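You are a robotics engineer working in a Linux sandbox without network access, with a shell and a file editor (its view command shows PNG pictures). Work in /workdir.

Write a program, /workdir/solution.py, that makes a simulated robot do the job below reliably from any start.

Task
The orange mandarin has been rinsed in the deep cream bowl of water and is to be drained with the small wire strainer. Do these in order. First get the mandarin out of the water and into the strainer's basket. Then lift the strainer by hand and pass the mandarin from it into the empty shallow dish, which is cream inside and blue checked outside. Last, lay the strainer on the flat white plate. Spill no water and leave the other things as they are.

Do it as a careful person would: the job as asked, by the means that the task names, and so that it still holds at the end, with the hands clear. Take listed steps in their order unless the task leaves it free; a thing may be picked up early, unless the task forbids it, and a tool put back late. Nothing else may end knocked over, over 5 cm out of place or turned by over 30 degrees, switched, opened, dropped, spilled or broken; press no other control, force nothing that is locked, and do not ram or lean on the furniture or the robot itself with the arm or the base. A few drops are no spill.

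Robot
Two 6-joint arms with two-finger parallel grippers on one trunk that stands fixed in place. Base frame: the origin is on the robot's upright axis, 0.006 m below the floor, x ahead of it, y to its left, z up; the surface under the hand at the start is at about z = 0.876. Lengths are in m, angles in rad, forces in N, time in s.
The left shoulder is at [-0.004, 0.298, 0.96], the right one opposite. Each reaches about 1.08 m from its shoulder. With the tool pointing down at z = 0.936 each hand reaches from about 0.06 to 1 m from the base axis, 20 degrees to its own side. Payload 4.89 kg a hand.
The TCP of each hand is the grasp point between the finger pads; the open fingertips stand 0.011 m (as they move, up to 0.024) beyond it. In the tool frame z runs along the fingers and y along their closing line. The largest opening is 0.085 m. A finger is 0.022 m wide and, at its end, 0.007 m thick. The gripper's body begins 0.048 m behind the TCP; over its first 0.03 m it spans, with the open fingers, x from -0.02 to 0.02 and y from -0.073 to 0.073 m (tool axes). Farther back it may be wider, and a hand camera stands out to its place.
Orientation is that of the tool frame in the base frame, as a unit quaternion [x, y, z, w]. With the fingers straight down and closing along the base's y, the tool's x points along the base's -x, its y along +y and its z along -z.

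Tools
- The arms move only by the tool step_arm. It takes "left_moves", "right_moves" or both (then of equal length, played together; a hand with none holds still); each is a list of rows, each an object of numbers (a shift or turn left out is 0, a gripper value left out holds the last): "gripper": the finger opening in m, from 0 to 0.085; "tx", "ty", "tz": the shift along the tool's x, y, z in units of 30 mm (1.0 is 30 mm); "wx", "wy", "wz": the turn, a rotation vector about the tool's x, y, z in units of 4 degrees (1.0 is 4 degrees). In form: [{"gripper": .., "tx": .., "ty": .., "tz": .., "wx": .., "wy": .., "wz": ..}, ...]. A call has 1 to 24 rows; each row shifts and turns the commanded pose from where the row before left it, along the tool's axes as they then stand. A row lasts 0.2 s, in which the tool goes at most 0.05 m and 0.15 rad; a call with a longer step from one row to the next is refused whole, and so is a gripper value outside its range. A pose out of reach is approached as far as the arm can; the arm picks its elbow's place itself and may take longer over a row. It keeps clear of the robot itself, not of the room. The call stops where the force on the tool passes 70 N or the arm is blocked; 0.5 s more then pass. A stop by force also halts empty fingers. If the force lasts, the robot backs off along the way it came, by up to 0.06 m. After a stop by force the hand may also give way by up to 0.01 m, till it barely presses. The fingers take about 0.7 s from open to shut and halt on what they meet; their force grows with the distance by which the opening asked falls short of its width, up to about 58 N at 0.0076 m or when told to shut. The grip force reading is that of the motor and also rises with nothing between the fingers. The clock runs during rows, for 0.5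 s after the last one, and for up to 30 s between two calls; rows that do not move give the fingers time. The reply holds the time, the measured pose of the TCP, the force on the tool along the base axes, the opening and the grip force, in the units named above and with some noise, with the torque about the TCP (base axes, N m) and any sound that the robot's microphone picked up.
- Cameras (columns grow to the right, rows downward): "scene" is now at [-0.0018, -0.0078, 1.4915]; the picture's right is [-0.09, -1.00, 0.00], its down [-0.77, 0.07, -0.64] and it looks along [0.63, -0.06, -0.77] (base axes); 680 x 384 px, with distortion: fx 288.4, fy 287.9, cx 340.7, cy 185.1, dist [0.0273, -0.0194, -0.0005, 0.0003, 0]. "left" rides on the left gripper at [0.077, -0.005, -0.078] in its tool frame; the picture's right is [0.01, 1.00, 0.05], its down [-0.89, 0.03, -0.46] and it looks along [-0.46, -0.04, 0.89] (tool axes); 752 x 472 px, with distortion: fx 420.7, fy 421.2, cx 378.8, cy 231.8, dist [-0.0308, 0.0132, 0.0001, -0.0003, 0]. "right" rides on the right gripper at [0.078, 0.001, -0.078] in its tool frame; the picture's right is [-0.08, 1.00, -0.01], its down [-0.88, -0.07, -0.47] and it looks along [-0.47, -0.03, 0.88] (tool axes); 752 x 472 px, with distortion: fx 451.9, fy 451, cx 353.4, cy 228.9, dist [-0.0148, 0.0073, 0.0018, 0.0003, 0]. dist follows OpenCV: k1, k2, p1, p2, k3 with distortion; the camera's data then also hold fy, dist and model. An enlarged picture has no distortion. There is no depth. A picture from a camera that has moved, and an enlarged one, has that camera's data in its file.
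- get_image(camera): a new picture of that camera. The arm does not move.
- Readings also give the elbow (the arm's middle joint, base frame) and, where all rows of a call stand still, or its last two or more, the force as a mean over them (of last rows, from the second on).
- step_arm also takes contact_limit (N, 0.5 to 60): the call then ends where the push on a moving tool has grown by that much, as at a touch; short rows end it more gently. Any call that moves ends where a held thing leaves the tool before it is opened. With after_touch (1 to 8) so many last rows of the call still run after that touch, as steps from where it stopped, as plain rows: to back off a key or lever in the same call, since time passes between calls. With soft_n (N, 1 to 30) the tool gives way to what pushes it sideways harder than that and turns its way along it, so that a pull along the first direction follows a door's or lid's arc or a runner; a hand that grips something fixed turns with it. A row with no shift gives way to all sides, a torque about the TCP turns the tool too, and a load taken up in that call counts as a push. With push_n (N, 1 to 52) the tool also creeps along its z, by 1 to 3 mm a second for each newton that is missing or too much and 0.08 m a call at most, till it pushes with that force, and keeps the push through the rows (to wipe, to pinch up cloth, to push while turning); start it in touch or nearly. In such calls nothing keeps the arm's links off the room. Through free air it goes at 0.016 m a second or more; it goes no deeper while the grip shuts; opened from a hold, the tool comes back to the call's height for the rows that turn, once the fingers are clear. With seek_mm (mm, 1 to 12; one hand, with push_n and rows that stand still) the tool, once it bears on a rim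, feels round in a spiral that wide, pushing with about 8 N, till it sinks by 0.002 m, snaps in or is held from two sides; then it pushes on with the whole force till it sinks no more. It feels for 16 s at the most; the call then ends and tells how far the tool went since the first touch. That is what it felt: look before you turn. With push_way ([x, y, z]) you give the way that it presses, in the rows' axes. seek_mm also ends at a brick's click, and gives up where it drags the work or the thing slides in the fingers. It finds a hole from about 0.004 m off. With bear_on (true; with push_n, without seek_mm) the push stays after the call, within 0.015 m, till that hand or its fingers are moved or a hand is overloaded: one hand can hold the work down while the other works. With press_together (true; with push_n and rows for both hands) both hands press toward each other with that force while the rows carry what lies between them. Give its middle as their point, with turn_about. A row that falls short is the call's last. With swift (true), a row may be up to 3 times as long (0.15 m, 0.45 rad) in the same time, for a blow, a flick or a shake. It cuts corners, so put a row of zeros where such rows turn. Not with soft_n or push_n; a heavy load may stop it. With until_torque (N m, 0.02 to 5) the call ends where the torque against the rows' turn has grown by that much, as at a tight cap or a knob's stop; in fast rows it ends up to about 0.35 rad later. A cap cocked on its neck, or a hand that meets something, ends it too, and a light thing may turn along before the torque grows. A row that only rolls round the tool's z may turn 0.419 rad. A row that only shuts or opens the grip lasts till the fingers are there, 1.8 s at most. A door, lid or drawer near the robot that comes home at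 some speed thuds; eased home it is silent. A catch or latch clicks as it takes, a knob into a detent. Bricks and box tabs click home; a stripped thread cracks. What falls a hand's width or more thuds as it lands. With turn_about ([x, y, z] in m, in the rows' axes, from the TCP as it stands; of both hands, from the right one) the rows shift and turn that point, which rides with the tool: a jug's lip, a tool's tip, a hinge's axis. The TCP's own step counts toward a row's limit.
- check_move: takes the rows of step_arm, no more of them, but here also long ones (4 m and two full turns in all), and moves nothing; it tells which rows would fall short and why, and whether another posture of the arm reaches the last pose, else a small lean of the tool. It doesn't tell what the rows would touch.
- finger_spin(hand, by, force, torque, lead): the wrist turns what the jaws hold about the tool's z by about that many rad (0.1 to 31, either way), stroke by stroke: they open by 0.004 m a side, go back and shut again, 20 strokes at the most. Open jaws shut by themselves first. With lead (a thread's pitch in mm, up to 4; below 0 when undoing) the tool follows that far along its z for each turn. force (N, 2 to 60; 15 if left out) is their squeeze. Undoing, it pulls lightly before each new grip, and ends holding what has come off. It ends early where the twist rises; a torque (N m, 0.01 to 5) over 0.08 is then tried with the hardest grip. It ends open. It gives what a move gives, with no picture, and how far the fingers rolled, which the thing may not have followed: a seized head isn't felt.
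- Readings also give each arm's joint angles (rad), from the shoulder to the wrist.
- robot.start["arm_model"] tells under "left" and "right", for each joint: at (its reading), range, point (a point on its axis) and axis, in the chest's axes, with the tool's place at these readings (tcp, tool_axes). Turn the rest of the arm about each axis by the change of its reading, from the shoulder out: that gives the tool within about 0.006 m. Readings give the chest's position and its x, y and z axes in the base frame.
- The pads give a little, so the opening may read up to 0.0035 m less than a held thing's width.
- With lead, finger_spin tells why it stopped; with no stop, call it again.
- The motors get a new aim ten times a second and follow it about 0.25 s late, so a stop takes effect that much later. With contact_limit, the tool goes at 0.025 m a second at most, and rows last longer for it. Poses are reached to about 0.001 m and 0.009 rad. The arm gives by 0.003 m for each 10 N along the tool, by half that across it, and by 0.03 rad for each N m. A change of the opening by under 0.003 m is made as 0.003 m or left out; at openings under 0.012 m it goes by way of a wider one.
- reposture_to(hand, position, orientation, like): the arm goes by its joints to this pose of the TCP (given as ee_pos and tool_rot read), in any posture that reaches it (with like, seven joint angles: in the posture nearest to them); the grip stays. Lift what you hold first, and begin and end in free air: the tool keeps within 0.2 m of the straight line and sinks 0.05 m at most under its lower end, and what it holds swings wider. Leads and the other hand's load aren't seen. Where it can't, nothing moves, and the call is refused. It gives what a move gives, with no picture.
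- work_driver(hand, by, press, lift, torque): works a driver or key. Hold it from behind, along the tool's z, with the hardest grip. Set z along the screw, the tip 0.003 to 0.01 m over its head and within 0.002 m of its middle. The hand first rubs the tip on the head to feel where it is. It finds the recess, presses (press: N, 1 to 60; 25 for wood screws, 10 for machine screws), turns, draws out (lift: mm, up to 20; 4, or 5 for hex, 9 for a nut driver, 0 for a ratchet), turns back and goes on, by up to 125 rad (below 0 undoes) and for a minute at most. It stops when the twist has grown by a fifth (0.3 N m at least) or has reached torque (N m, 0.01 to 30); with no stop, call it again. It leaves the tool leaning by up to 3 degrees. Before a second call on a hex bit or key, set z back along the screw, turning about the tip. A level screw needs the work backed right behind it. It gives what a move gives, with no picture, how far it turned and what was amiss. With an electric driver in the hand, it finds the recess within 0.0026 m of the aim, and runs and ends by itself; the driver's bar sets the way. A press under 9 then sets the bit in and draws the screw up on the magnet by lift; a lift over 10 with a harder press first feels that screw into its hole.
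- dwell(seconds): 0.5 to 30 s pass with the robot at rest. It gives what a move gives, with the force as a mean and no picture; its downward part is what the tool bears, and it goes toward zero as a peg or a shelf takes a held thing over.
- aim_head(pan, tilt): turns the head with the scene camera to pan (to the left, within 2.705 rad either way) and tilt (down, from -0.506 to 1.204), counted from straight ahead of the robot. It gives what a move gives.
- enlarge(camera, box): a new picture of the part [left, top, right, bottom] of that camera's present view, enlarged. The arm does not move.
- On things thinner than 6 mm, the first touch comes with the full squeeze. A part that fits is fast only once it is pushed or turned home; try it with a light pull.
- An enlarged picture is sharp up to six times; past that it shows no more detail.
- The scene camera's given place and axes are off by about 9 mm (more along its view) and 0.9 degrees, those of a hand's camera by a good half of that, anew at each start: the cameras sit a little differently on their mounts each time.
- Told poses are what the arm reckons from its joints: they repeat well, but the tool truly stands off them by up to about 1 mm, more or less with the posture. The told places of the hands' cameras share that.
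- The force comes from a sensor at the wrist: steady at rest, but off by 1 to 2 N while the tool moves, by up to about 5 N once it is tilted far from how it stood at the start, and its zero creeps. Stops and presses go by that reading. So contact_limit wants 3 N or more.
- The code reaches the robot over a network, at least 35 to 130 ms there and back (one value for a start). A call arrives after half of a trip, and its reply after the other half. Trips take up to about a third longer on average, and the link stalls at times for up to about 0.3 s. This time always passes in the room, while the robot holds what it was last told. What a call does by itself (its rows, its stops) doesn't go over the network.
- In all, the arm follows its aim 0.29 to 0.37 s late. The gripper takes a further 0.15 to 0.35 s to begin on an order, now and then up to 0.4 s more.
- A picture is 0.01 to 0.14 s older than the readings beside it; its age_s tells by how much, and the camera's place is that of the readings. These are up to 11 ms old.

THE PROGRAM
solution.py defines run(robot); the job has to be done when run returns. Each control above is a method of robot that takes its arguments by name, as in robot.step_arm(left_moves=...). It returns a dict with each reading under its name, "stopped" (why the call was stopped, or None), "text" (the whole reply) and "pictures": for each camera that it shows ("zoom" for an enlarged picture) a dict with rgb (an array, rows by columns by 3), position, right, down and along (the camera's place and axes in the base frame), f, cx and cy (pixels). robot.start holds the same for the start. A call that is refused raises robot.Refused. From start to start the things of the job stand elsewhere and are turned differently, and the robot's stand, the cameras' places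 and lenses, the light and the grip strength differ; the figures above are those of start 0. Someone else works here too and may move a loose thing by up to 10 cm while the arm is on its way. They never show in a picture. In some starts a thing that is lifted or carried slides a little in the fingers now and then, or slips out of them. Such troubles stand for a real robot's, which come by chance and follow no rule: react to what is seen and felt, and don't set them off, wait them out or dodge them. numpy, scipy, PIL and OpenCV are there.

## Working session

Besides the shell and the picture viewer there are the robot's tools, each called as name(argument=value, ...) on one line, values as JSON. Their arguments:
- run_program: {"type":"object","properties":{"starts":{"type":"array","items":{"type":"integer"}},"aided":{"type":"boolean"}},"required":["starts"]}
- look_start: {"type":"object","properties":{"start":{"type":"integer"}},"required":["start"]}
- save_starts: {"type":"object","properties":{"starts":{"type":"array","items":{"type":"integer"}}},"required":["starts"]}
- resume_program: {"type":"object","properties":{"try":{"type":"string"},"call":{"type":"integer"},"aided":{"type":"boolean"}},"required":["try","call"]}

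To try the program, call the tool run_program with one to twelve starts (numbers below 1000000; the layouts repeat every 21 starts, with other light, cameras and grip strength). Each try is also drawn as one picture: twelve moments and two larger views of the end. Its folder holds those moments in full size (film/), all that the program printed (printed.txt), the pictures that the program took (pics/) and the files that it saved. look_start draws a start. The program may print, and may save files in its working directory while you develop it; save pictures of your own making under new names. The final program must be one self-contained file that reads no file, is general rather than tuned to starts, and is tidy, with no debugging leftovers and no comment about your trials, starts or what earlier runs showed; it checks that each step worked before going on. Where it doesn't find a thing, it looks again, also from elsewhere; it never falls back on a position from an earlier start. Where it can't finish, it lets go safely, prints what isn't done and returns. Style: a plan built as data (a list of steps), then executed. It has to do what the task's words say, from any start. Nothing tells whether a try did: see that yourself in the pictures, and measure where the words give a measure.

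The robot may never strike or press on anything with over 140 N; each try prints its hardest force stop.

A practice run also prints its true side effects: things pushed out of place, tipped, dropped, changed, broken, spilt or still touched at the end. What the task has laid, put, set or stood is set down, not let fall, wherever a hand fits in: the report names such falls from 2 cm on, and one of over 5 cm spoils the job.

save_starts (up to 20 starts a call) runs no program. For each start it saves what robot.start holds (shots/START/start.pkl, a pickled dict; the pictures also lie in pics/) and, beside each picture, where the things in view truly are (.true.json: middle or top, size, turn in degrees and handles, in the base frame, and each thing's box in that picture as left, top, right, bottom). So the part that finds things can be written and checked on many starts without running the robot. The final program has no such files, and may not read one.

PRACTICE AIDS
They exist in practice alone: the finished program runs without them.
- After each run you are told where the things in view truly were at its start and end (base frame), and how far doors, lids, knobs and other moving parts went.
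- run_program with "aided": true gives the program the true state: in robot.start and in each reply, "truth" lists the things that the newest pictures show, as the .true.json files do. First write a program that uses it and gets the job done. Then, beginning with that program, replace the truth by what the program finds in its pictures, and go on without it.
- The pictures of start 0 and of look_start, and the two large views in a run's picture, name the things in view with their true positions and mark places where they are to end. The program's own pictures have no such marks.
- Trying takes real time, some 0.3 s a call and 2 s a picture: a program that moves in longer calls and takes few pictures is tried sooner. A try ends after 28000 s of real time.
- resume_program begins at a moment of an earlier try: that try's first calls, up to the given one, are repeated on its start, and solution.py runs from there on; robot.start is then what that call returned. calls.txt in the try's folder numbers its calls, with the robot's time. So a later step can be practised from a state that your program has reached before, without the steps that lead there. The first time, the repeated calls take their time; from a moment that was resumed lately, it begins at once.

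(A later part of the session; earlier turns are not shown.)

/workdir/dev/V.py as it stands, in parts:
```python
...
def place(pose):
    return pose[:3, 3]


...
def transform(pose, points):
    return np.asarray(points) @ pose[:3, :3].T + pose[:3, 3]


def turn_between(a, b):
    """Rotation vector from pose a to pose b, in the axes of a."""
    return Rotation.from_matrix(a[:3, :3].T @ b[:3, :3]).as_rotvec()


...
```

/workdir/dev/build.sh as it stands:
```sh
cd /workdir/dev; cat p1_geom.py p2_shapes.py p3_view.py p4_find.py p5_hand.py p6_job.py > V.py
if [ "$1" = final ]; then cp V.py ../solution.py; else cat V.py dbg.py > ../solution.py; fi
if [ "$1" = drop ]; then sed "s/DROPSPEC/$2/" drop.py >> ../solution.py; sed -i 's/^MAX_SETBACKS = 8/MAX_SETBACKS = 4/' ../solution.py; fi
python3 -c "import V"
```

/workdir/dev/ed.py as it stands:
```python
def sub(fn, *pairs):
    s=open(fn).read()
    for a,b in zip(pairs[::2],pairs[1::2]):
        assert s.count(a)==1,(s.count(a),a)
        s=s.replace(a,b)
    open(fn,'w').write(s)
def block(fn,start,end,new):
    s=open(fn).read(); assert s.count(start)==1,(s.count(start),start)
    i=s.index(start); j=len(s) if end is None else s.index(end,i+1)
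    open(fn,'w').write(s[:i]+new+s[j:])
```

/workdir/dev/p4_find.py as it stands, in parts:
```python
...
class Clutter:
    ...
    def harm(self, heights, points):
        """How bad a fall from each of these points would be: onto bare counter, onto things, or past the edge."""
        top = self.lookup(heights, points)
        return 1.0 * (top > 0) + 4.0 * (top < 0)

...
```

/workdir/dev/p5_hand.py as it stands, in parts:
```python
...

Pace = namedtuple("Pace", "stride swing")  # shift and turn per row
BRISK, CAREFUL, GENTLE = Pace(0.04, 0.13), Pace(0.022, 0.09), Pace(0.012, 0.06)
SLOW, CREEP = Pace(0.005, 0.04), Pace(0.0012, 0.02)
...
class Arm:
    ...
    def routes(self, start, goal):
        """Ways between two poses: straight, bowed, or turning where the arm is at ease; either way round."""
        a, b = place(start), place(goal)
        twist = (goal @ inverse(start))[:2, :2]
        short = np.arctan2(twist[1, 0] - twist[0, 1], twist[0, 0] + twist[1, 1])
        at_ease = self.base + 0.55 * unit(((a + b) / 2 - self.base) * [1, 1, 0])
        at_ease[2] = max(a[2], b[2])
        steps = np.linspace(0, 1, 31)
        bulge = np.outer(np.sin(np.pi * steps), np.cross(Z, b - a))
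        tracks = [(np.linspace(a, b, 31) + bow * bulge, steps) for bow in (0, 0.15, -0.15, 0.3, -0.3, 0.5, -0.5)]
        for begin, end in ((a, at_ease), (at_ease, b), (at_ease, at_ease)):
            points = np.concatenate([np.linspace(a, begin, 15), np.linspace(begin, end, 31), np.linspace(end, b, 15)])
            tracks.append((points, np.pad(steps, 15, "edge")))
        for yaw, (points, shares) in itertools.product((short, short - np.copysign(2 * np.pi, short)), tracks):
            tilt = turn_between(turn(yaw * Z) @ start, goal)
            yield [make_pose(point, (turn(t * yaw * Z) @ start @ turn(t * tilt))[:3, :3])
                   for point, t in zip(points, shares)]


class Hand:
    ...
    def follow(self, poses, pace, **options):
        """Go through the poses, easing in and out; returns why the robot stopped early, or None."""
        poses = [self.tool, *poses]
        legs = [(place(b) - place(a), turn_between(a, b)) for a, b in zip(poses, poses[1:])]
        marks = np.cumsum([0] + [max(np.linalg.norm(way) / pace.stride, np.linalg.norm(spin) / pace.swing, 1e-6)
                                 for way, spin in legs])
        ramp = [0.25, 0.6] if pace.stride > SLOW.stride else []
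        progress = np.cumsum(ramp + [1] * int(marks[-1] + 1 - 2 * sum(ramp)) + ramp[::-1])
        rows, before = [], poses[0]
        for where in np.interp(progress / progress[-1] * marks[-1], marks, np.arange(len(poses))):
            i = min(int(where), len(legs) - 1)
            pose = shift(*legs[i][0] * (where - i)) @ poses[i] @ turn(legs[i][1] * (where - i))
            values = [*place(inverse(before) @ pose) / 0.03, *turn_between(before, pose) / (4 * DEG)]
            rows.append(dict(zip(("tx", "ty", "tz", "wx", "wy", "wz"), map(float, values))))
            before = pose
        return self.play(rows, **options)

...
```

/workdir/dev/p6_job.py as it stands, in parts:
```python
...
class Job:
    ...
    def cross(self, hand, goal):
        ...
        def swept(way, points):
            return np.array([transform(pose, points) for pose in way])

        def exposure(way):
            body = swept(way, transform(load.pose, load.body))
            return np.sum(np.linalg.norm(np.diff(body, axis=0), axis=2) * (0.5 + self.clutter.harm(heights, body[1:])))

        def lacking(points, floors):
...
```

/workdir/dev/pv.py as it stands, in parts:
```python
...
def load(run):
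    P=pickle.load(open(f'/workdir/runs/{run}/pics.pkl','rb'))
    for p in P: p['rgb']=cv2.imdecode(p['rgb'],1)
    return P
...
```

run_program(starts=[0,1,2,3,4,5,6,7], aided=true)

```text
start 0: the program ran to its end; ended at 266 s after 177 calls; force stops 0; side effects: mandarin on the floor; picture: runs/036_start0/film.png
truly, at the start (base frame, m): mandarin middle [0.522, 0.158, 0.907], turned -112.0 degrees; tea strainer middle [0.492, -0.244, 0.9], turned 100.0 degrees; checked dish middle [0.45, 0.006, 0.891], turned 119.0 degrees; side plate middle [0.885, 0.234, 0.886], turned -120.0 degrees; sponge middle [0.639, -0.53, 0.892]; enamel mug middle [0.68, -0.111, 0.916], turned -171.0 degrees; milk pan middle [0.773, -0.453, 0.924], turned 85.0 degrees; cereal bowl middle [0.522, 0.158, 0.91], turned -112.0 degrees; linen drawer middle [0.518, -0.287, 0.746], slid to 0.0 (shut 0.0, open 0.36); main switch middle [0.914, -0.406, 0.945], turned to 48.0 degrees (shut 0.0, open 48.0); water pump switch middle [0.909, -0.451, 0.945], turned to 48.0 degrees (shut 0.0, open 48.0); enamel mug middle [0.669, 0.007, 0.916], turned 168.0 degrees; fridge switch middle [0.904, -0.496, 0.945], turned to 48.0 degrees (shut 0.0, open 48.0)
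truly, at the end (base frame, m): tea strainer middle [0.52, -0.106, 0.9], turned 156.0 degrees; checked dish middle [0.45, 0.008, 0.891], turned 119.0 degrees; side plate middle [0.885, 0.234, 0.886], turned -120.0 degrees; draining board middle [0.546, -0.73, 0.881], turned -96.0 degrees; sponge middle [0.639, -0.53, 0.892]
truly, parts that move: linen drawer slides from 0 (shut) to 360 (open) mm: 0 at the start, 0 to 0 on the way, 0 at the end; main switch turns from 0 (shut) to 48 (open) degrees: 48 at the start, 48 to 48 on the way, 48 at the end; water pump switch turns from 0 (shut) to 48 (open) degrees: 48 at the start, 48 to 48 on the way, 48 at the end; fridge switch turns from 0 (shut) to 48 (open) degrees: 48 at the start, 48 to 48 on the way, 48 at the end; utensil drawer slides from 0 (shut) to 360 (open) mm: 0 at the start, 0 to 0 on the way, 0 at the end; dial turns from 0 (shut) to 355 (open) degrees: 0 at the start, 0 to 0 on the way, 0 at the end; aisle light switch turns from 0 (shut) to 48 (open) degrees: -0 at the start, -0 to -0 on the way, -0 at the end; bench light switch turns from 0 (shut) to 48 (open) degrees: 48 at the start, 48 to 48 on the way, 48 at the end
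DROP at 0.64 | the held thing left the tool | the strainer is no longer in the hand | the mandarin is nowhere to be seen | the mandarin is nowhere to be seen | the mandarin is nowhere to be seen | Not done: take the mandarin; set the mandarin in the basket; l | cpu 16 pics 87

start 1: the program ran to its end; ended at 215 s after 117 calls; force stops 0; side effects: none; picture: runs/036_start1/film.png
truly, at the start (base frame, m): mandarin middle [0.454, 0.226, 0.897], turned -73.0 degrees; tea strainer middle [0.408, -0.219, 0.889], turned 106.0 degrees; checked dish middle [0.405, 0.035, 0.881], turned 99.0 degrees; side plate middle [0.791, 0.32, 0.876], turned 114.0 degrees; cereal bowl middle [0.454, 0.226, 0.9], turned -73.0 degrees; tea bag middle [0.637, 0.201, 0.869]; enamel mug middle [0.672, 0.115, 0.906], turned 134.0 degrees; tea bag middle [0.641, 0.266, 0.869]; milk pan middle [0.69, -0.419, 0.911], turned 30.0 degrees; sugar bowl lid middle [0.796, 0.106, 0.94], turned -133.0 degrees; enamel mug middle [0.705, -0.099, 0.906], turned -125.0 degrees; sugar bowl middle [0.796, 0.106, 0.897], turned -133.0 degrees; sponge middle [0.645, -0.489, 0.883]; linen drawer middle [0.491, -0.234, 0.736], slid to 0.0 (shut 0.0, open 0.36)
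truly, at the end (base frame, m): mandarin middle [0.381, 0.059, 0.893], turned -147.0 degrees; tea strainer middle [0.792, 0.327, 0.9], turned -91.0 degrees; checked dish middle [0.386, 0.042, 0.881], turned 97.0 degrees; side plate middle [0.791, 0.32, 0.876], turned 113.0 degrees; draining board middle [0.559, -0.672, 0.871], turned -91.0 degrees; cereal bowl middle [0.454, 0.226, 0.9], turned -73.0 degrees; sponge middle [0.645, -0.489, 0.883]
truly, parts that move: linen drawer slides from 0 (shut) to 360 (open) mm: 0 at the start, 0 to 0 on the way, 0 at the end; utensil drawer slides from 0 (shut) to 360 (open) mm: 0 at the start, 0 to 0 on the way, 0 at the end; dial turns from 0 (shut) to 355 (open) degrees: 0 at the start, 0 to 0 on the way, 0 at the end; washing-up liquid pump slides from 0 (shut) to 13 (open) mm: -0 at the start, -0 to -0 on the way, -0 at the end
DROP at 0.69 | the held thing left the tool | the strainer is no longer in the hand | Done. | cpu 14 pics 47

start 2: the program ran to its end; ended at 194 s after 113 calls; force stops 0; side effects: none; picture: runs/036_start2/film.png
truly, at the start (base frame, m): mandarin middle [0.533, 0.228, 0.9], turned -91.0 degrees; tea strainer middle [0.57, -0.173, 0.892], turned 39.0 degrees; checked dish middle [0.442, 0.05, 0.884], turned 17.0 degrees; side plate middle [0.793, 0.434, 0.879], turned -40.0 degrees; cereal bowl middle [0.533, 0.228, 0.903], turned -91.0 degrees; milk pan middle [0.798, -0.315, 0.916], turned 38.0 degrees; enamel mug middle [0.671, 0.124, 0.909], turned 163.0 degrees; sponge middle [0.711, -0.445, 0.906]; enamel mug middle [0.788, -0.002, 0.909], turned -148.0 degrees; tea bag middle [0.697, 0.218, 0.872]; linen drawer middle [0.568, -0.222, 0.739], slid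 to 0.0 (shut 0.0, open 0.36)
truly, at the end (base frame, m): mandarin middle [0.412, 0.066, 0.896], turned 122.0 degrees; tea strainer middle [0.792, 0.441, 0.903], turned -75.0 degrees; checked dish middle [0.425, 0.059, 0.884], turned 31.0 degrees; side plate middle [0.793, 0.434, 0.879], turned -40.0 degrees; cereal bowl middle [0.533, 0.228, 0.903], turned -91.0 degrees; draining board middle [0.654, -0.657, 0.874], turned -89.0 degrees
truly, parts that move: linen drawer slides from 0 (shut) to 360 (open) mm: 0 at the start, 0 to 0 on the way, 0 at the end; utensil drawer slides from 0 (shut) to 360 (open) mm: 0 at the start, 0 to 0 on the way, 0 at the end; dial turns from 0 (shut) to 355 (open) degrees: 0 at the start, 0 to 0 on the way, 0 at the end; fridge switch turns from 0 (shut) to 48 (open) degrees: 48 at the start, 48 to 48 on the way, 48 at the end; washing-up liquid pump slides from 0 (shut) to 13 (open) mm: -0 at the start, -0 to -0 on the way, -0 at the end; spray bottle trigger turns from 0 (shut) to 20 (open) degrees: -0 at the start, -0 to -0 on the way, -0 at the end
DROP at 0.58 | the held thing left the tool | the strainer is no longer in the hand | Done. | cpu 13 pics 45

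start 3: the program ran to its end; ended at 202 s after 119 calls; force stops 0; side effects: none; picture: runs/036_start3/film.png
truly, at the start (base frame, m): mandarin middle [0.457, 0.22, 0.906], turned -83.0 degrees; tea strainer middle [0.532, -0.269, 0.899], turned -171.0 degrees; checked dish middle [0.5, -0.066, 0.89], turned 22.0 degrees; side plate middle [0.676, 0.406, 0.885], turned 159.0 degrees; cereal bowl middle [0.457, 0.22, 0.909], turned -83.0 degrees; sponge middle [0.61, -0.455, 0.891]; milk pan middle [0.796, -0.359, 0.924], turned 46.0 degrees; tea bag middle [0.642, 0.181, 0.878]; tea bag middle [0.646, 0.246, 0.878]; enamel mug middle [0.71, -0.06, 0.915], turned -169.0 degrees; enamel mug middle [0.664, 0.078, 0.915], turned 143.0 degrees; linen drawer middle [0.498, -0.254, 0.746], slid to 0.0 (shut 0.0, open 0.36)
truly, at the end (base frame, m): mandarin middle [0.47, -0.082, 0.904], turned -18.0 degrees; tea strainer middle [0.676, 0.49, 0.909], turned 120.0 degrees; checked dish middle [0.488, -0.06, 0.89], turned 16.0 degrees; side plate middle [0.668, 0.502, 0.885], turned 159.0 degrees; draining board middle [0.569, -0.692, 0.88], turned -90.0 degrees; cereal bowl middle [0.457, 0.22, 0.909], turned -83.0 degrees; sponge middle [0.61, -0.455, 0.891]
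truly, parts that move: linen drawer slides from 0 (shut) to 360 (open) mm: 0 at the start, 0 to 0 on the way, 0 at the end; dial turns from 0 (shut) to 355 (open) degrees: 0 at the start, 0 to 0 on the way, 0 at the end; utensil drawer slides from 0 (shut) to 360 (open) mm: 0 at the start, 0 to 0 on the way, 0 at the end; main switch turns from 0 (shut) to 48 (open) degrees: 48 at the start, 48 to 48 on the way, 48 at the end; water pump switch turns from 0 (shut) to 48 (open) degrees: 48 at the start, 48 to 48 on the way, 48 at the end; fridge switch turns from 0 (shut) to 48 (open) degrees: 48 at the start, 48 to 48 on the way, 48 at the end; bench light switch turns from 0 (shut) to 48 (open) degrees: 48 at the start, 48 to 48 on the way, 48 at the end; aisle light switch turns from 0 (shut) to 48 (open) degrees: -0 at the start, -0 to -0 on the way, -0 at the end
DROP at 0.87 | the held thing left the tool | the strainer is no longer in the hand | Done. | cpu 13 pics 48

start 4: the program ran to its end; ended at 252 s after 141 calls; force stops 0; side effects: none; picture: runs/036_start4/film.png
truly, at the start (base frame, m): mandarin middle [0.493, 0.228, 0.9], turned -97.0 degrees; tea strainer middle [0.455, -0.2, 0.893], turned 156.0 degrees; checked dish middle [0.415, 0.047, 0.885], turned 176.0 degrees; side plate middle [0.781, 0.357, 0.879], turned 150.0 degrees; cereal bowl middle [0.493, 0.228, 0.903], turned -97.0 degrees; tea bag middle [0.644, 0.226, 0.872]; tea bag middle [0.645, 0.291, 0.872]; enamel mug middle [0.679, 0.134, 0.909], turned -174.0 degrees; sponge middle [0.647, -0.431, 0.886]; enamel mug middle [0.671, -0.027, 0.909], turned -131.0 degrees; milk pan middle [0.735, -0.305, 0.916], turned 133.0 degrees; linen drawer middle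 [0.526, -0.217, 0.74], slid to 0.0 (shut 0.0, open 0.36)
truly, at the end (base frame, m): mandarin middle [0.412, 0.067, 0.897], turned -5.0 degrees; tea strainer middle [0.78, 0.361, 0.903], turned -90.0 degrees; checked dish middle [0.416, 0.05, 0.885], turned 176.0 degrees; side plate middle [0.781, 0.356, 0.879], turned 149.0 degrees; cereal bowl middle [0.493, 0.228, 0.903], turned -97.0 degrees; draining board middle [0.621, -0.65, 0.874], turned -87.0 degrees; dial middle [0.623, 0.694, 0.917], turned to 0.0 degrees (shut 0.0, open 355.0)
truly, parts that move: linen drawer slides from 0 (shut) to 360 (open) mm: 0 at the start, 0 to 0 on the way, 0 at the end; dial turns from 0 (shut) to 355 (open) degrees: 0 at the start, 0 to 0 on the way, 0 at the end; utensil drawer slides from 0 (shut) to 360 (open) mm: 0 at the start, 0 to 0 on the way, 0 at the end; washing-up liquid pump slides from 0 (shut) to 13 (open) mm: -0 at the start, -0 to -0 on the way, -0 at the end; spray bottle trigger turns from 0 (shut) to 20 (open) degrees: -0 at the start, -0 to -0 on the way, -0 at the end
DROP at 0.84 | the held thing left the tool | the strainer is no longer in the hand | Done. | cpu 16 pics 54

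start 5: the program ran to its end; ended at 199 s after 113 calls; force stops 0; side effects: none; picture: runs/036_start5/film.png
truly, at the start (base frame, m): mandarin middle [0.457, 0.228, 0.906], turned -90.0 degrees; tea strainer middle [0.455, -0.231, 0.898], turned 153.0 degrees; checked dish middle [0.43, 0.038, 0.89], turned -72.0 degrees; side plate middle [0.786, 0.272, 0.885], turned -80.0 degrees; cereal bowl middle [0.457, 0.229, 0.909], turned -90.0 degrees; tea bag middle [0.644, 0.285, 0.878]; tea bag middle [0.647, 0.22, 0.878]; enamel mug middle [0.668, 0.147, 0.915], turned 153.0 degrees; enamel mug middle [0.651, -0.013, 0.915], turned -170.0 degrees; sugar bowl lid middle [0.865, 0.063, 0.946], turned -83.0 degrees; lid middle [0.961, 0.204, 0.99], turned -106.0 degrees; sponge middle [0.72, -0.442, 0.891]; sugar bowl middle [0.865, 0.063, 0.905], turned -83.0 degrees; salt shaker middle [0.717, 0.605, 0.921], turned -61.0 degrees; still water bottle middle [0.975, 0.332, 0.981], turned -115.0 degrees
truly, at the end (base frame, m): mandarin middle [0.425, 0.043, 0.902], turned -104.0 degrees; tea strainer middle [0.786, 0.278, 0.909], turned -91.0 degrees; checked dish middle [0.43, 0.039, 0.89], turned -72.0 degrees; side plate middle [0.786, 0.272, 0.885], turned -80.0 degrees; cereal bowl middle [0.457, 0.228, 0.909], turned -90.0 degrees; dial middle [0.618, 0.664, 0.923], turned to 0.0 degrees (shut 0.0, open 355.0); kitchen timer middle [0.618, 0.664, 0.892], turned -102.0 degrees; draining board middle [0.669, -0.657, 0.88], turned -84.0 degrees
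truly, parts that move: dial turns from 0 (shut) to 355 (open) degrees: 0 at the start, 0 to 0 on the way, 0 at the end; utensil drawer slides from 0 (shut) to 360 (open) mm: 0 at the start, 0 to 0 on the way, 0 at the end; linen drawer slides from 0 (shut) to 360 (open) mm: 0 at the start, 0 to 0 on the way, 0 at the end; washing-up liquid pump slides from 0 (shut) to 13 (open) mm: -0 at the start, -0 to -0 on the way, -0 at the end
DROP at 0.70 | the held thing left the tool | the strainer is no longer in the hand | Done. | cpu 14 pics 45

start 6: the program ran to its end; ended at 239 s after 138 calls; force stops 0; side effects: checked dish was pushed out of place; picture: runs/036_start6/film.png
truly, at the start (base frame, m): mandarin middle [0.489, 0.149, 0.892], turned -94.0 degrees; tea strainer middle [0.431, -0.289, 0.885], turned 174.0 degrees; checked dish middle [0.396, -0.112, 0.877], turned -91.0 degrees; side plate middle [0.818, 0.19, 0.871], turned -69.0 degrees; cereal bowl middle [0.489, 0.149, 0.895], turned -94.0 degrees; milk pan middle [0.691, -0.408, 0.91], turned 90.0 degrees; enamel mug middle [0.637, -0.017, 0.901], turned 172.0 degrees; sponge middle [0.597, -0.511, 0.88]; tea bag middle [0.641, 0.122, 0.864]; kettle lid middle [0.825, -0.268, 0.974], turned 131.0 degrees; tea bag middle [0.651, 0.186, 0.864]; enamel mug middle [0.681, -0.127, 0.901], turned -172.0 degrees; stove kettle middle [0.834, -0.278, 0.953], turned 131.0 degrees; main switch middle [0.854, -0.416, 0.931], turned to 48.0 degrees (shut 0.0, open 48.0); water pump switch middle [0.849, -0.461, 0.931], turned to 48.0 degrees (shut 0.0, open 48.0); fridge switch middle [0.844, -0.506, 0.931], turned to 48.0 degrees (shut 0.0, open 48.0)
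truly, at the end (base frame, m): mandarin middle [0.436, -0.047, 0.889], turned -4.0 degrees; tea strainer middle [0.817, 0.194, 0.895], turned -90.0 degrees; checked dish middle [0.438, -0.067, 0.877], turned -89.0 degrees; side plate middle [0.818, 0.19, 0.871], turned -69.0 degrees; draining board middle [0.487, -0.741, 0.867], turned -96.0 degrees; sponge middle [0.597, -0.511, 0.88]
truly, parts that move: main switch turns from 0 (shut) to 48 (open) degrees: 48 at the start, 48 to 48 on the way, 48 at the end; water pump switch turns from 0 (shut) to 48 (open) degrees: 48 at the start, 48 to 48 on the way, 48 at the end; fridge switch turns from 0 (shut) to 48 (open) degrees: 48 at the start, 48 to 48 on the way, 48 at the end; bench light switch turns from 0 (shut) to 48 (open) degrees: 48 at the start, 48 to 48 on the way, 48 at the end; utensil drawer slides from 0 (shut) to 360 (open) mm: 0 at the start, 0 to 0 on the way, 0 at the end; dial turns from 0 (shut) to 355 (open) degrees: 0 at the start, 0 to 0 on the way, 0 at the end; linen drawer slides from 0 (shut) to 360 (open) mm: 0 at the start, 0 to 0 on the way, 0 at the end; washing-up liquid pump slides from 0 (shut) to 13 (open) mm: -0 at the start, -0 to -0 on the way, -0 at the end
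DROP at 0.86 | the held thing left the tool | the strainer is no longer in the hand | Done. | cpu 15 pics 53

start 7: the program ran to its end; ended at 210 s after 118 calls; force stops 0; side effects: checked dish was pushed out of place; picture: runs/036_start7/film.png
truly, at the start (base frame, m): mandarin middle [0.434, 0.284, 0.905], turned -96.0 degrees; tea strainer middle [0.547, -0.17, 0.898], turned 116.0 degrees; checked dish middle [0.386, 0.007, 0.89], turned -87.0 degrees; side plate middle [0.69, 0.476, 0.884], turned 162.0 degrees; tea bag middle [0.619, 0.319, 0.878]; tea bag middle [0.62, 0.254, 0.878]; cereal bowl middle [0.434, 0.284, 0.908], turned -96.0 degrees; enamel mug middle [0.61, 0.164, 0.914], turned 155.0 degrees; lid middle [0.972, 0.344, 1.084], turned -80.0 degrees; salt shaker middle [0.733, 0.641, 0.918], turned -117.0 degrees; sugar bowl lid middle [0.858, 0.175, 0.95], turned -83.0 degrees; still water bottle middle [0.972, 0.344, 0.981], turned -80.0 degrees; sugar bowl middle [0.858, 0.175, 0.907], turned -83.0 degrees; lid middle [0.966, 0.238, 0.973], turned -79.0 degrees; enamel mug middle [0.729, 0.018, 0.914], turned -178.0 degrees; dial middle [0.65, 0.731, 0.922], turned to 0.0 degrees (shut 0.0, open 355.0)
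truly, at the end (base frame, m): mandarin middle [0.355, 0.089, 0.902], turned 80.0 degrees; tea strainer middle [0.695, 0.469, 0.908], turned 135.0 degrees; checked dish middle [0.366, 0.07, 0.89], turned -106.0 degrees; side plate middle [0.689, 0.476, 0.884], turned 161.0 degrees; cereal bowl middle [0.434, 0.284, 0.908], turned -96.0 degrees; draining board middle [0.611, -0.623, 0.88], turned -86.0 degrees; tea bag middle [0.619, 0.319, 0.878]; left igniter button middle [0.501, -0.886, 0.871], slid to -0.0 (shut 0.0, open 0.003)
truly, parts that move: dial turns from 0 (shut) to 355 (open) degrees: 0 at the start, 0 to 0 on the way, 0 at the end; left igniter button slides from 0 (shut) to 3 (open) mm: -0 at the start, -0 to -0 on the way, -0 at the end; utensil drawer slides from 0 (shut) to 360 (open) mm: 0 at the start, 0 to 0 on the way, 0 at the end; linen drawer slides from 0 (shut) to 360 (open) mm: 0 at the start, 0 to 0 on the way, 0 at the end; main switch turns from 0 (shut) to 48 (open) degrees: 48 at the start, 48 to 48 on the way, 48 at the end; water pump switch turns from 0 (shut) to 48 (open) degrees: 48 at the start, 48 to 48 on the way, 48 at the end; bench light switch turns from 0 (shut) to 48 (open) degrees: 48 at the start, 48 to 48 on the way, 48 at the end; washing-up liquid pump slides from 0 (shut) to 13 (open) mm: -0 at the start, -0 to -0 on the way, -0 at the end
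DROP at 0.53 | the held thing left the tool | the strainer is no longer in the hand | Done. | cpu 13 pics 47
```

```bash
cd /workdir/runs; for s in 0 1 6 7 4 3; do echo "== $s"; grep -B2 -A26 "^DROP" 036_start$s/log.txt | grep -v " pic \|choose\|Setback" | sed -E 's/ w [0-9. ]+F.*//; s/\[\(.*//' | cut -c1-130 | head -19; done
```

```text
== 0
  carry strainer low 5 5 5 5 5 5 5 5 5 5 6 
DROP at 0.64
      truth mandarin [0.456, -0.069, 0.975] yaw -146.0 tilt 25
      truth strainer [0.497, -0.089, 0.958] yaw 156.0 tilt 8
    #62 t99 right rows 14 [0.5234, -0.101, 0.9713]
      truth mandarin [0.334, -0.34, 0.905] yaw 146.0 tilt 146
      truth strainer [0.519, -0.108, 0.9] yaw 155.0 tilt 2
      truth dish [0.45, 0.008, 0.891] yaw 119.0 tilt 0
    #63 t100 right rows 1 [0.5236, -0.1009, 0.9718]
      truth mandarin [-0.299, -0.436, 0.036] yaw 39.0 tilt 32
      truth strainer [0.52, -0.106, 0.9] yaw 156.0 tilt 3
    #64 t101 right rows 2 [0.5289, -0.1043, 0.9854]
      truth mandarin [-1.174, -0.422, 0.033] yaw -176.0 tilt 160
    #65 t103 right rows 1 [0.5288, -0.1042, 0.9855]
      truth mandarin [-1.305, -0.439, 0.036] yaw -43.0 tilt 82
    #66 t105 right rows 7 [0.5296, -0.1041, 1.0357]
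    #68 t107 right rows 8 [0.4794, -0.0836, 1.2395]
  spot strainer True [518.5 -105.3 899.1] err [-1.5 0.7 -0.9] ypr [153.9 -13.8 2.0] 
  spot mandarin False  None
== 1
  carry strainer low 5 5 5 5 5 5 5 5 5 5 6 
DROP at 0.69
      truth mandarin [0.385, -0.074, 0.96] yaw -75.0 tilt 25
      truth strainer [0.426, -0.054, 0.946] yaw -155.0 tilt 12
    #65 t109 right rows 22 [0.4522, -0.0407, 0.9627]
      truth mandarin [0.411, -0.058, 0.912] yaw -69.0 tilt 36
      truth strainer [0.447, -0.037, 0.89] yaw -149.0 tilt 2
      truth dish [0.405, 0.038, 0.881] yaw 99.0 tilt 0
    #66 t110 right rows 1 [0.4523, -0.0405, 0.9627]
      truth mandarin [0.412, -0.061, 0.912] yaw -69.0 tilt 36
    #67 t111 right rows 2 [0.4576, -0.0377, 0.9757]
    #68 t113 right rows 1 [0.4576, -0.0377, 0.9758]
    #69 t115 right rows 7 [0.4576, -0.0378, 1.0255]
    #71 t118 right rows 8 [0.4267, -0.0504, 1.2313]
  spot strainer True [443.7 -37.4 890.5] err [-4.3 0.6 0.5] ypr [-147.6 -12.4 -8.7] 
  spot strainer True [443.6 -37.5 890.2] err [-4.4 0.5 0.2] ypr [-147.6 -12.7 -10.5] 
  spot mandarin True [408.7 -60.2 914.6] err [-3.3 0.8 2.6] in strainer 
step: lift the strainer
    #73 t123 right rows 17 [0.3613, -0.6202, 1.1967]
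== 6
  carry strainer low 5 5 5 5 5 5 5 5 5 5 6 
DROP at 0.86
      truth mandarin [0.361, -0.152, 0.966] yaw -77.0 tilt 2
      truth strainer [0.397, -0.123, 0.952] yaw -139.0 tilt 15
    #64 t101 right rows 12 [0.4182, -0.1052, 0.9697]
      truth mandarin [0.4, -0.212, 0.887] yaw 142.0 tilt 166
      truth strainer [0.396, -0.13, 0.901] yaw -148.0 tilt 54
      truth dish [0.429, -0.065, 0.877] yaw -86.0 tilt 0
    #65 t102 right rows 1 [0.4181, -0.1051, 0.9698]
      truth mandarin [0.426, -0.249, 0.884] yaw 144.0 tilt 177
      truth strainer [0.395, -0.119, 0.893] yaw -149.0 tilt 11
    #66 t103 right rows 2 [0.4219, -0.1018, 0.9838]
    #67 t105 right rows 1 [0.4219, -0.1018, 0.9838]
    #68 t107 right rows 7 [0.4214, -0.102, 1.0296]
    #70 t110 right rows 8 [0.389, -0.1301, 1.2288]
  spot strainer True [393.5 -117.5 883.2] err [-1.5 1.5 -9.8] ypr [-148.4 -19.4 0.2] 
  spot dish True [426.8 -65.8 892.0] err [-1.2 -0.8 15.0] 
  spot mandarin True [425.6 -250.1 885.0] err [-0.4 -1.1 1.0] in None 
step: take the mandarin
== 7
  carry strainer low 5 5 5 5 5 5 5 5 5 5 6 
DROP at 0.53
      truth mandarin [0.401, -0.088, 0.973] yaw 19.0 tilt 15
      truth strainer [0.446, -0.083, 0.954] yaw -176.0 tilt 9
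    #66 t112 right rows 16 [0.4751, -0.0799, 0.9674]
      truth mandarin [0.428, -0.093, 0.919] yaw 22.0 tilt 34
      truth strainer [0.47, -0.086, 0.899] yaw -169.0 tilt 3
      truth dish [0.372, 0.056, 0.89] yaw -110.0 tilt 0
    #67 t113 right rows 1 [0.4751, -0.0799, 0.9669]
    #68 t114 right rows 2 [0.4822, -0.079, 0.9804]
    #69 t116 right rows 1 [0.4821, -0.079, 0.9806]
    #70 t118 right rows 7 [0.482, -0.0792, 1.0315]
    #72 t120 right rows 8 [0.4318, -0.0979, 1.2324]
  spot strainer True [468.1 -84.2 898.8] err [-1.9 1.8 -0.2] ypr [-171.2 -11.6 -6.6] 
  spot strainer True [468.2 -83.9 898.7] err [-1.8 2.1 -0.3] ypr [-171.4 -11.3 -9.6] 
  spot mandarin True [426.6 -92.7 922.0] err [-1.4 0.3 3.0] in strainer 
step: lift the strainer
    #74 t125 right rows 16 [0.3596, -0.6195, 1.2013]
    #75 t129 left rows 17 [0.46, -0.0738, 1.1212]
== 4
  carry strainer low 5 5 5 5 5 5 5 5 5 5 6 
DROP at 0.84
      truth mandarin [0.407, -0.03, 0.964] yaw -89.0 tilt 19
      truth strainer [0.439, 0.003, 0.954] yaw -135.0 tilt 15
    #66 t111 right rows 16 [0.4624, 0.0276, 0.9733]
      truth mandarin [0.501, -0.154, 0.898] yaw 152.0 tilt 143
      truth strainer [0.417, -0.004, 0.903] yaw -102.0 tilt 14
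      truth dish [0.415, 0.051, 0.885] yaw 175.0 tilt 0
    #67 t113 right rows 1 [0.4624, 0.0275, 0.9733]
      truth mandarin [0.485, -0.156, 0.893] yaw 158.0 tilt 178
      truth strainer [0.418, -0.002, 0.901] yaw -102.0 tilt 10
    #68 t114 right rows 2 [0.4664, 0.0308, 0.9867]
    #69 t115 right rows 1 [0.4664, 0.0308, 0.9867]
    #70 t117 right rows 7 [0.4664, 0.0312, 1.036]
    #72 t120 right rows 8 [0.4336, 0.0158, 1.2417]
  spot strainer True [417.3 -3.4 895.2] err [-0.7 -1.4 -5.8] ypr [-100.7 -11.1 4.0] 
  spot mandarin True [483.2 -158.6 892.3] err [-0.8 -2.6 0.3] in None None
step: take the mandarin
    #74 t122 right rows 6 [0.4067, 0.0036, 1.1202]
== 3
  carry strainer low 5 5 5 5 5 5 5 5 5 5 6 
DROP at 0.87
      truth mandarin [0.461, -0.101, 0.98] yaw -93.0 tilt 13
      truth strainer [0.502, -0.078, 0.965] yaw -151.0 tilt 14
    #63 t99 right rows 12 [0.5262, -0.0655, 0.9804]
      truth mandarin [0.525, -0.058, 0.927] yaw -85.0 tilt 36
      truth strainer [0.559, -0.033, 0.906] yaw -145.0 tilt 3
    #64 t100 right rows 1 [0.5262, -0.0655, 0.9805]
    #65 t101 right rows 2 [0.5306, -0.0634, 0.9945]
    #66 t103 right rows 1 [0.5306, -0.0634, 0.9945]
    #67 t105 right rows 7 [0.5305, -0.0633, 1.0404]
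    #69 t107 right rows 8 [0.4931, -0.0871, 1.2417]
  spot strainer True [553.1 -37.3 893.7] err [-5.9 -4.3 -12.3] ypr [-144.4 -21.3 -0.4] 
    #71 t110 right rows 6 [0.5423, -0.0466, 1.1119]
  spot strainer True [559.3 -33.5 905.1] err [0.3 -0.5 -0.9] ypr [-144.1 -7.3 -5.7] 
  spot strainer True [559.1 -33.4 905.2] err [0.1 -0.4 -0.8] ypr [-144.2 -7.8 -9.2] 
  spot mandarin True [524.4 -59.0 925.8] err [-0.6 -1.0 -1.2] in strainer 
step: lift the strainer
    #73 t115 right rows 18 [0.3581, -0.6191, 1.2007]
```

```bash
cd /workdir/dev; python3 - <<'E'
from ed import *
sub('p5_hand.py',
'''        """Ways between two poses: straight, bowed, or turning where the arm is at ease; either way round."""''',
'''        """Ways between two poses, straight or bowed, turning either way: all along, early, or where it is easiest."""''',
'''        tracks = [(np.linspace(a, b, 31) + bow * bulge, steps) for bow in (0, 0.15, -0.15, 0.3, -0.3, 0.5, -0.5)]
''','''        tracks = [(np.linspace(a, b, 31) + bow * bulge, np.minimum(haste * steps, 1))
                  for haste in (1, 2, 3) for bow in (0, 0.15, -0.15, 0.3, -0.3, 0.5, -0.5)]
''',
'''Pace = namedtuple("Pace", "stride swing")  # shift and turn per row
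''','''class Pace(namedtuple("Pace", "stride swing")):
    """The greatest shift and turn of one row."""

    def rows(self, poses):
        """How many rows each leg of a way takes."""
        return np.array([max(np.linalg.norm(place(b) - place(a)) / self.stride,
                             np.linalg.norm(turn_between(a, b)) / self.swing, 1e-6) for a, b in zip(poses, poses[1:])])


''',
'''        marks = np.cumsum([0] + [max(np.linalg.norm(way) / pace.stride, np.linalg.norm(spin) / pace.swing, 1e-6)
                                 for way, spin in legs])
''','''        marks = np.cumsum([0, *pace.rows(poses)])
''')
sub('p6_job.py',
'''            body = swept(way, transform(load.pose, load.body))
            return np.sum(np.linalg.norm(np.diff(body, axis=0), axis=2) * (0.5 + self.clutter.harm(heights, body[1:])))
''','''            harm = self.clutter.harm(heights, swept(way[1:], transform(load.pose, load.body))).mean(1)
            return CAREFUL.rows(way) @ (0.15 + np.sqrt(harm))
''')
E
grep -n "def harm" -A6 p4_find.py; bash build.sh drop "lay=(0.25,0.95)"
```

```text
236:    def harm(self, heights, points):
237-        """How bad a fall from each of these points would be: onto bare counter, onto things, or past the edge."""
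238-        top = self.lookup(heights, points)
239-        return 1.0 * (top > 0) + 4.0 * (top < 0)
240-
241-    def risk(self, heights, points):
242-        """How much these points (z from the counter) crowd what stands there; unknown things may be tall."""
```

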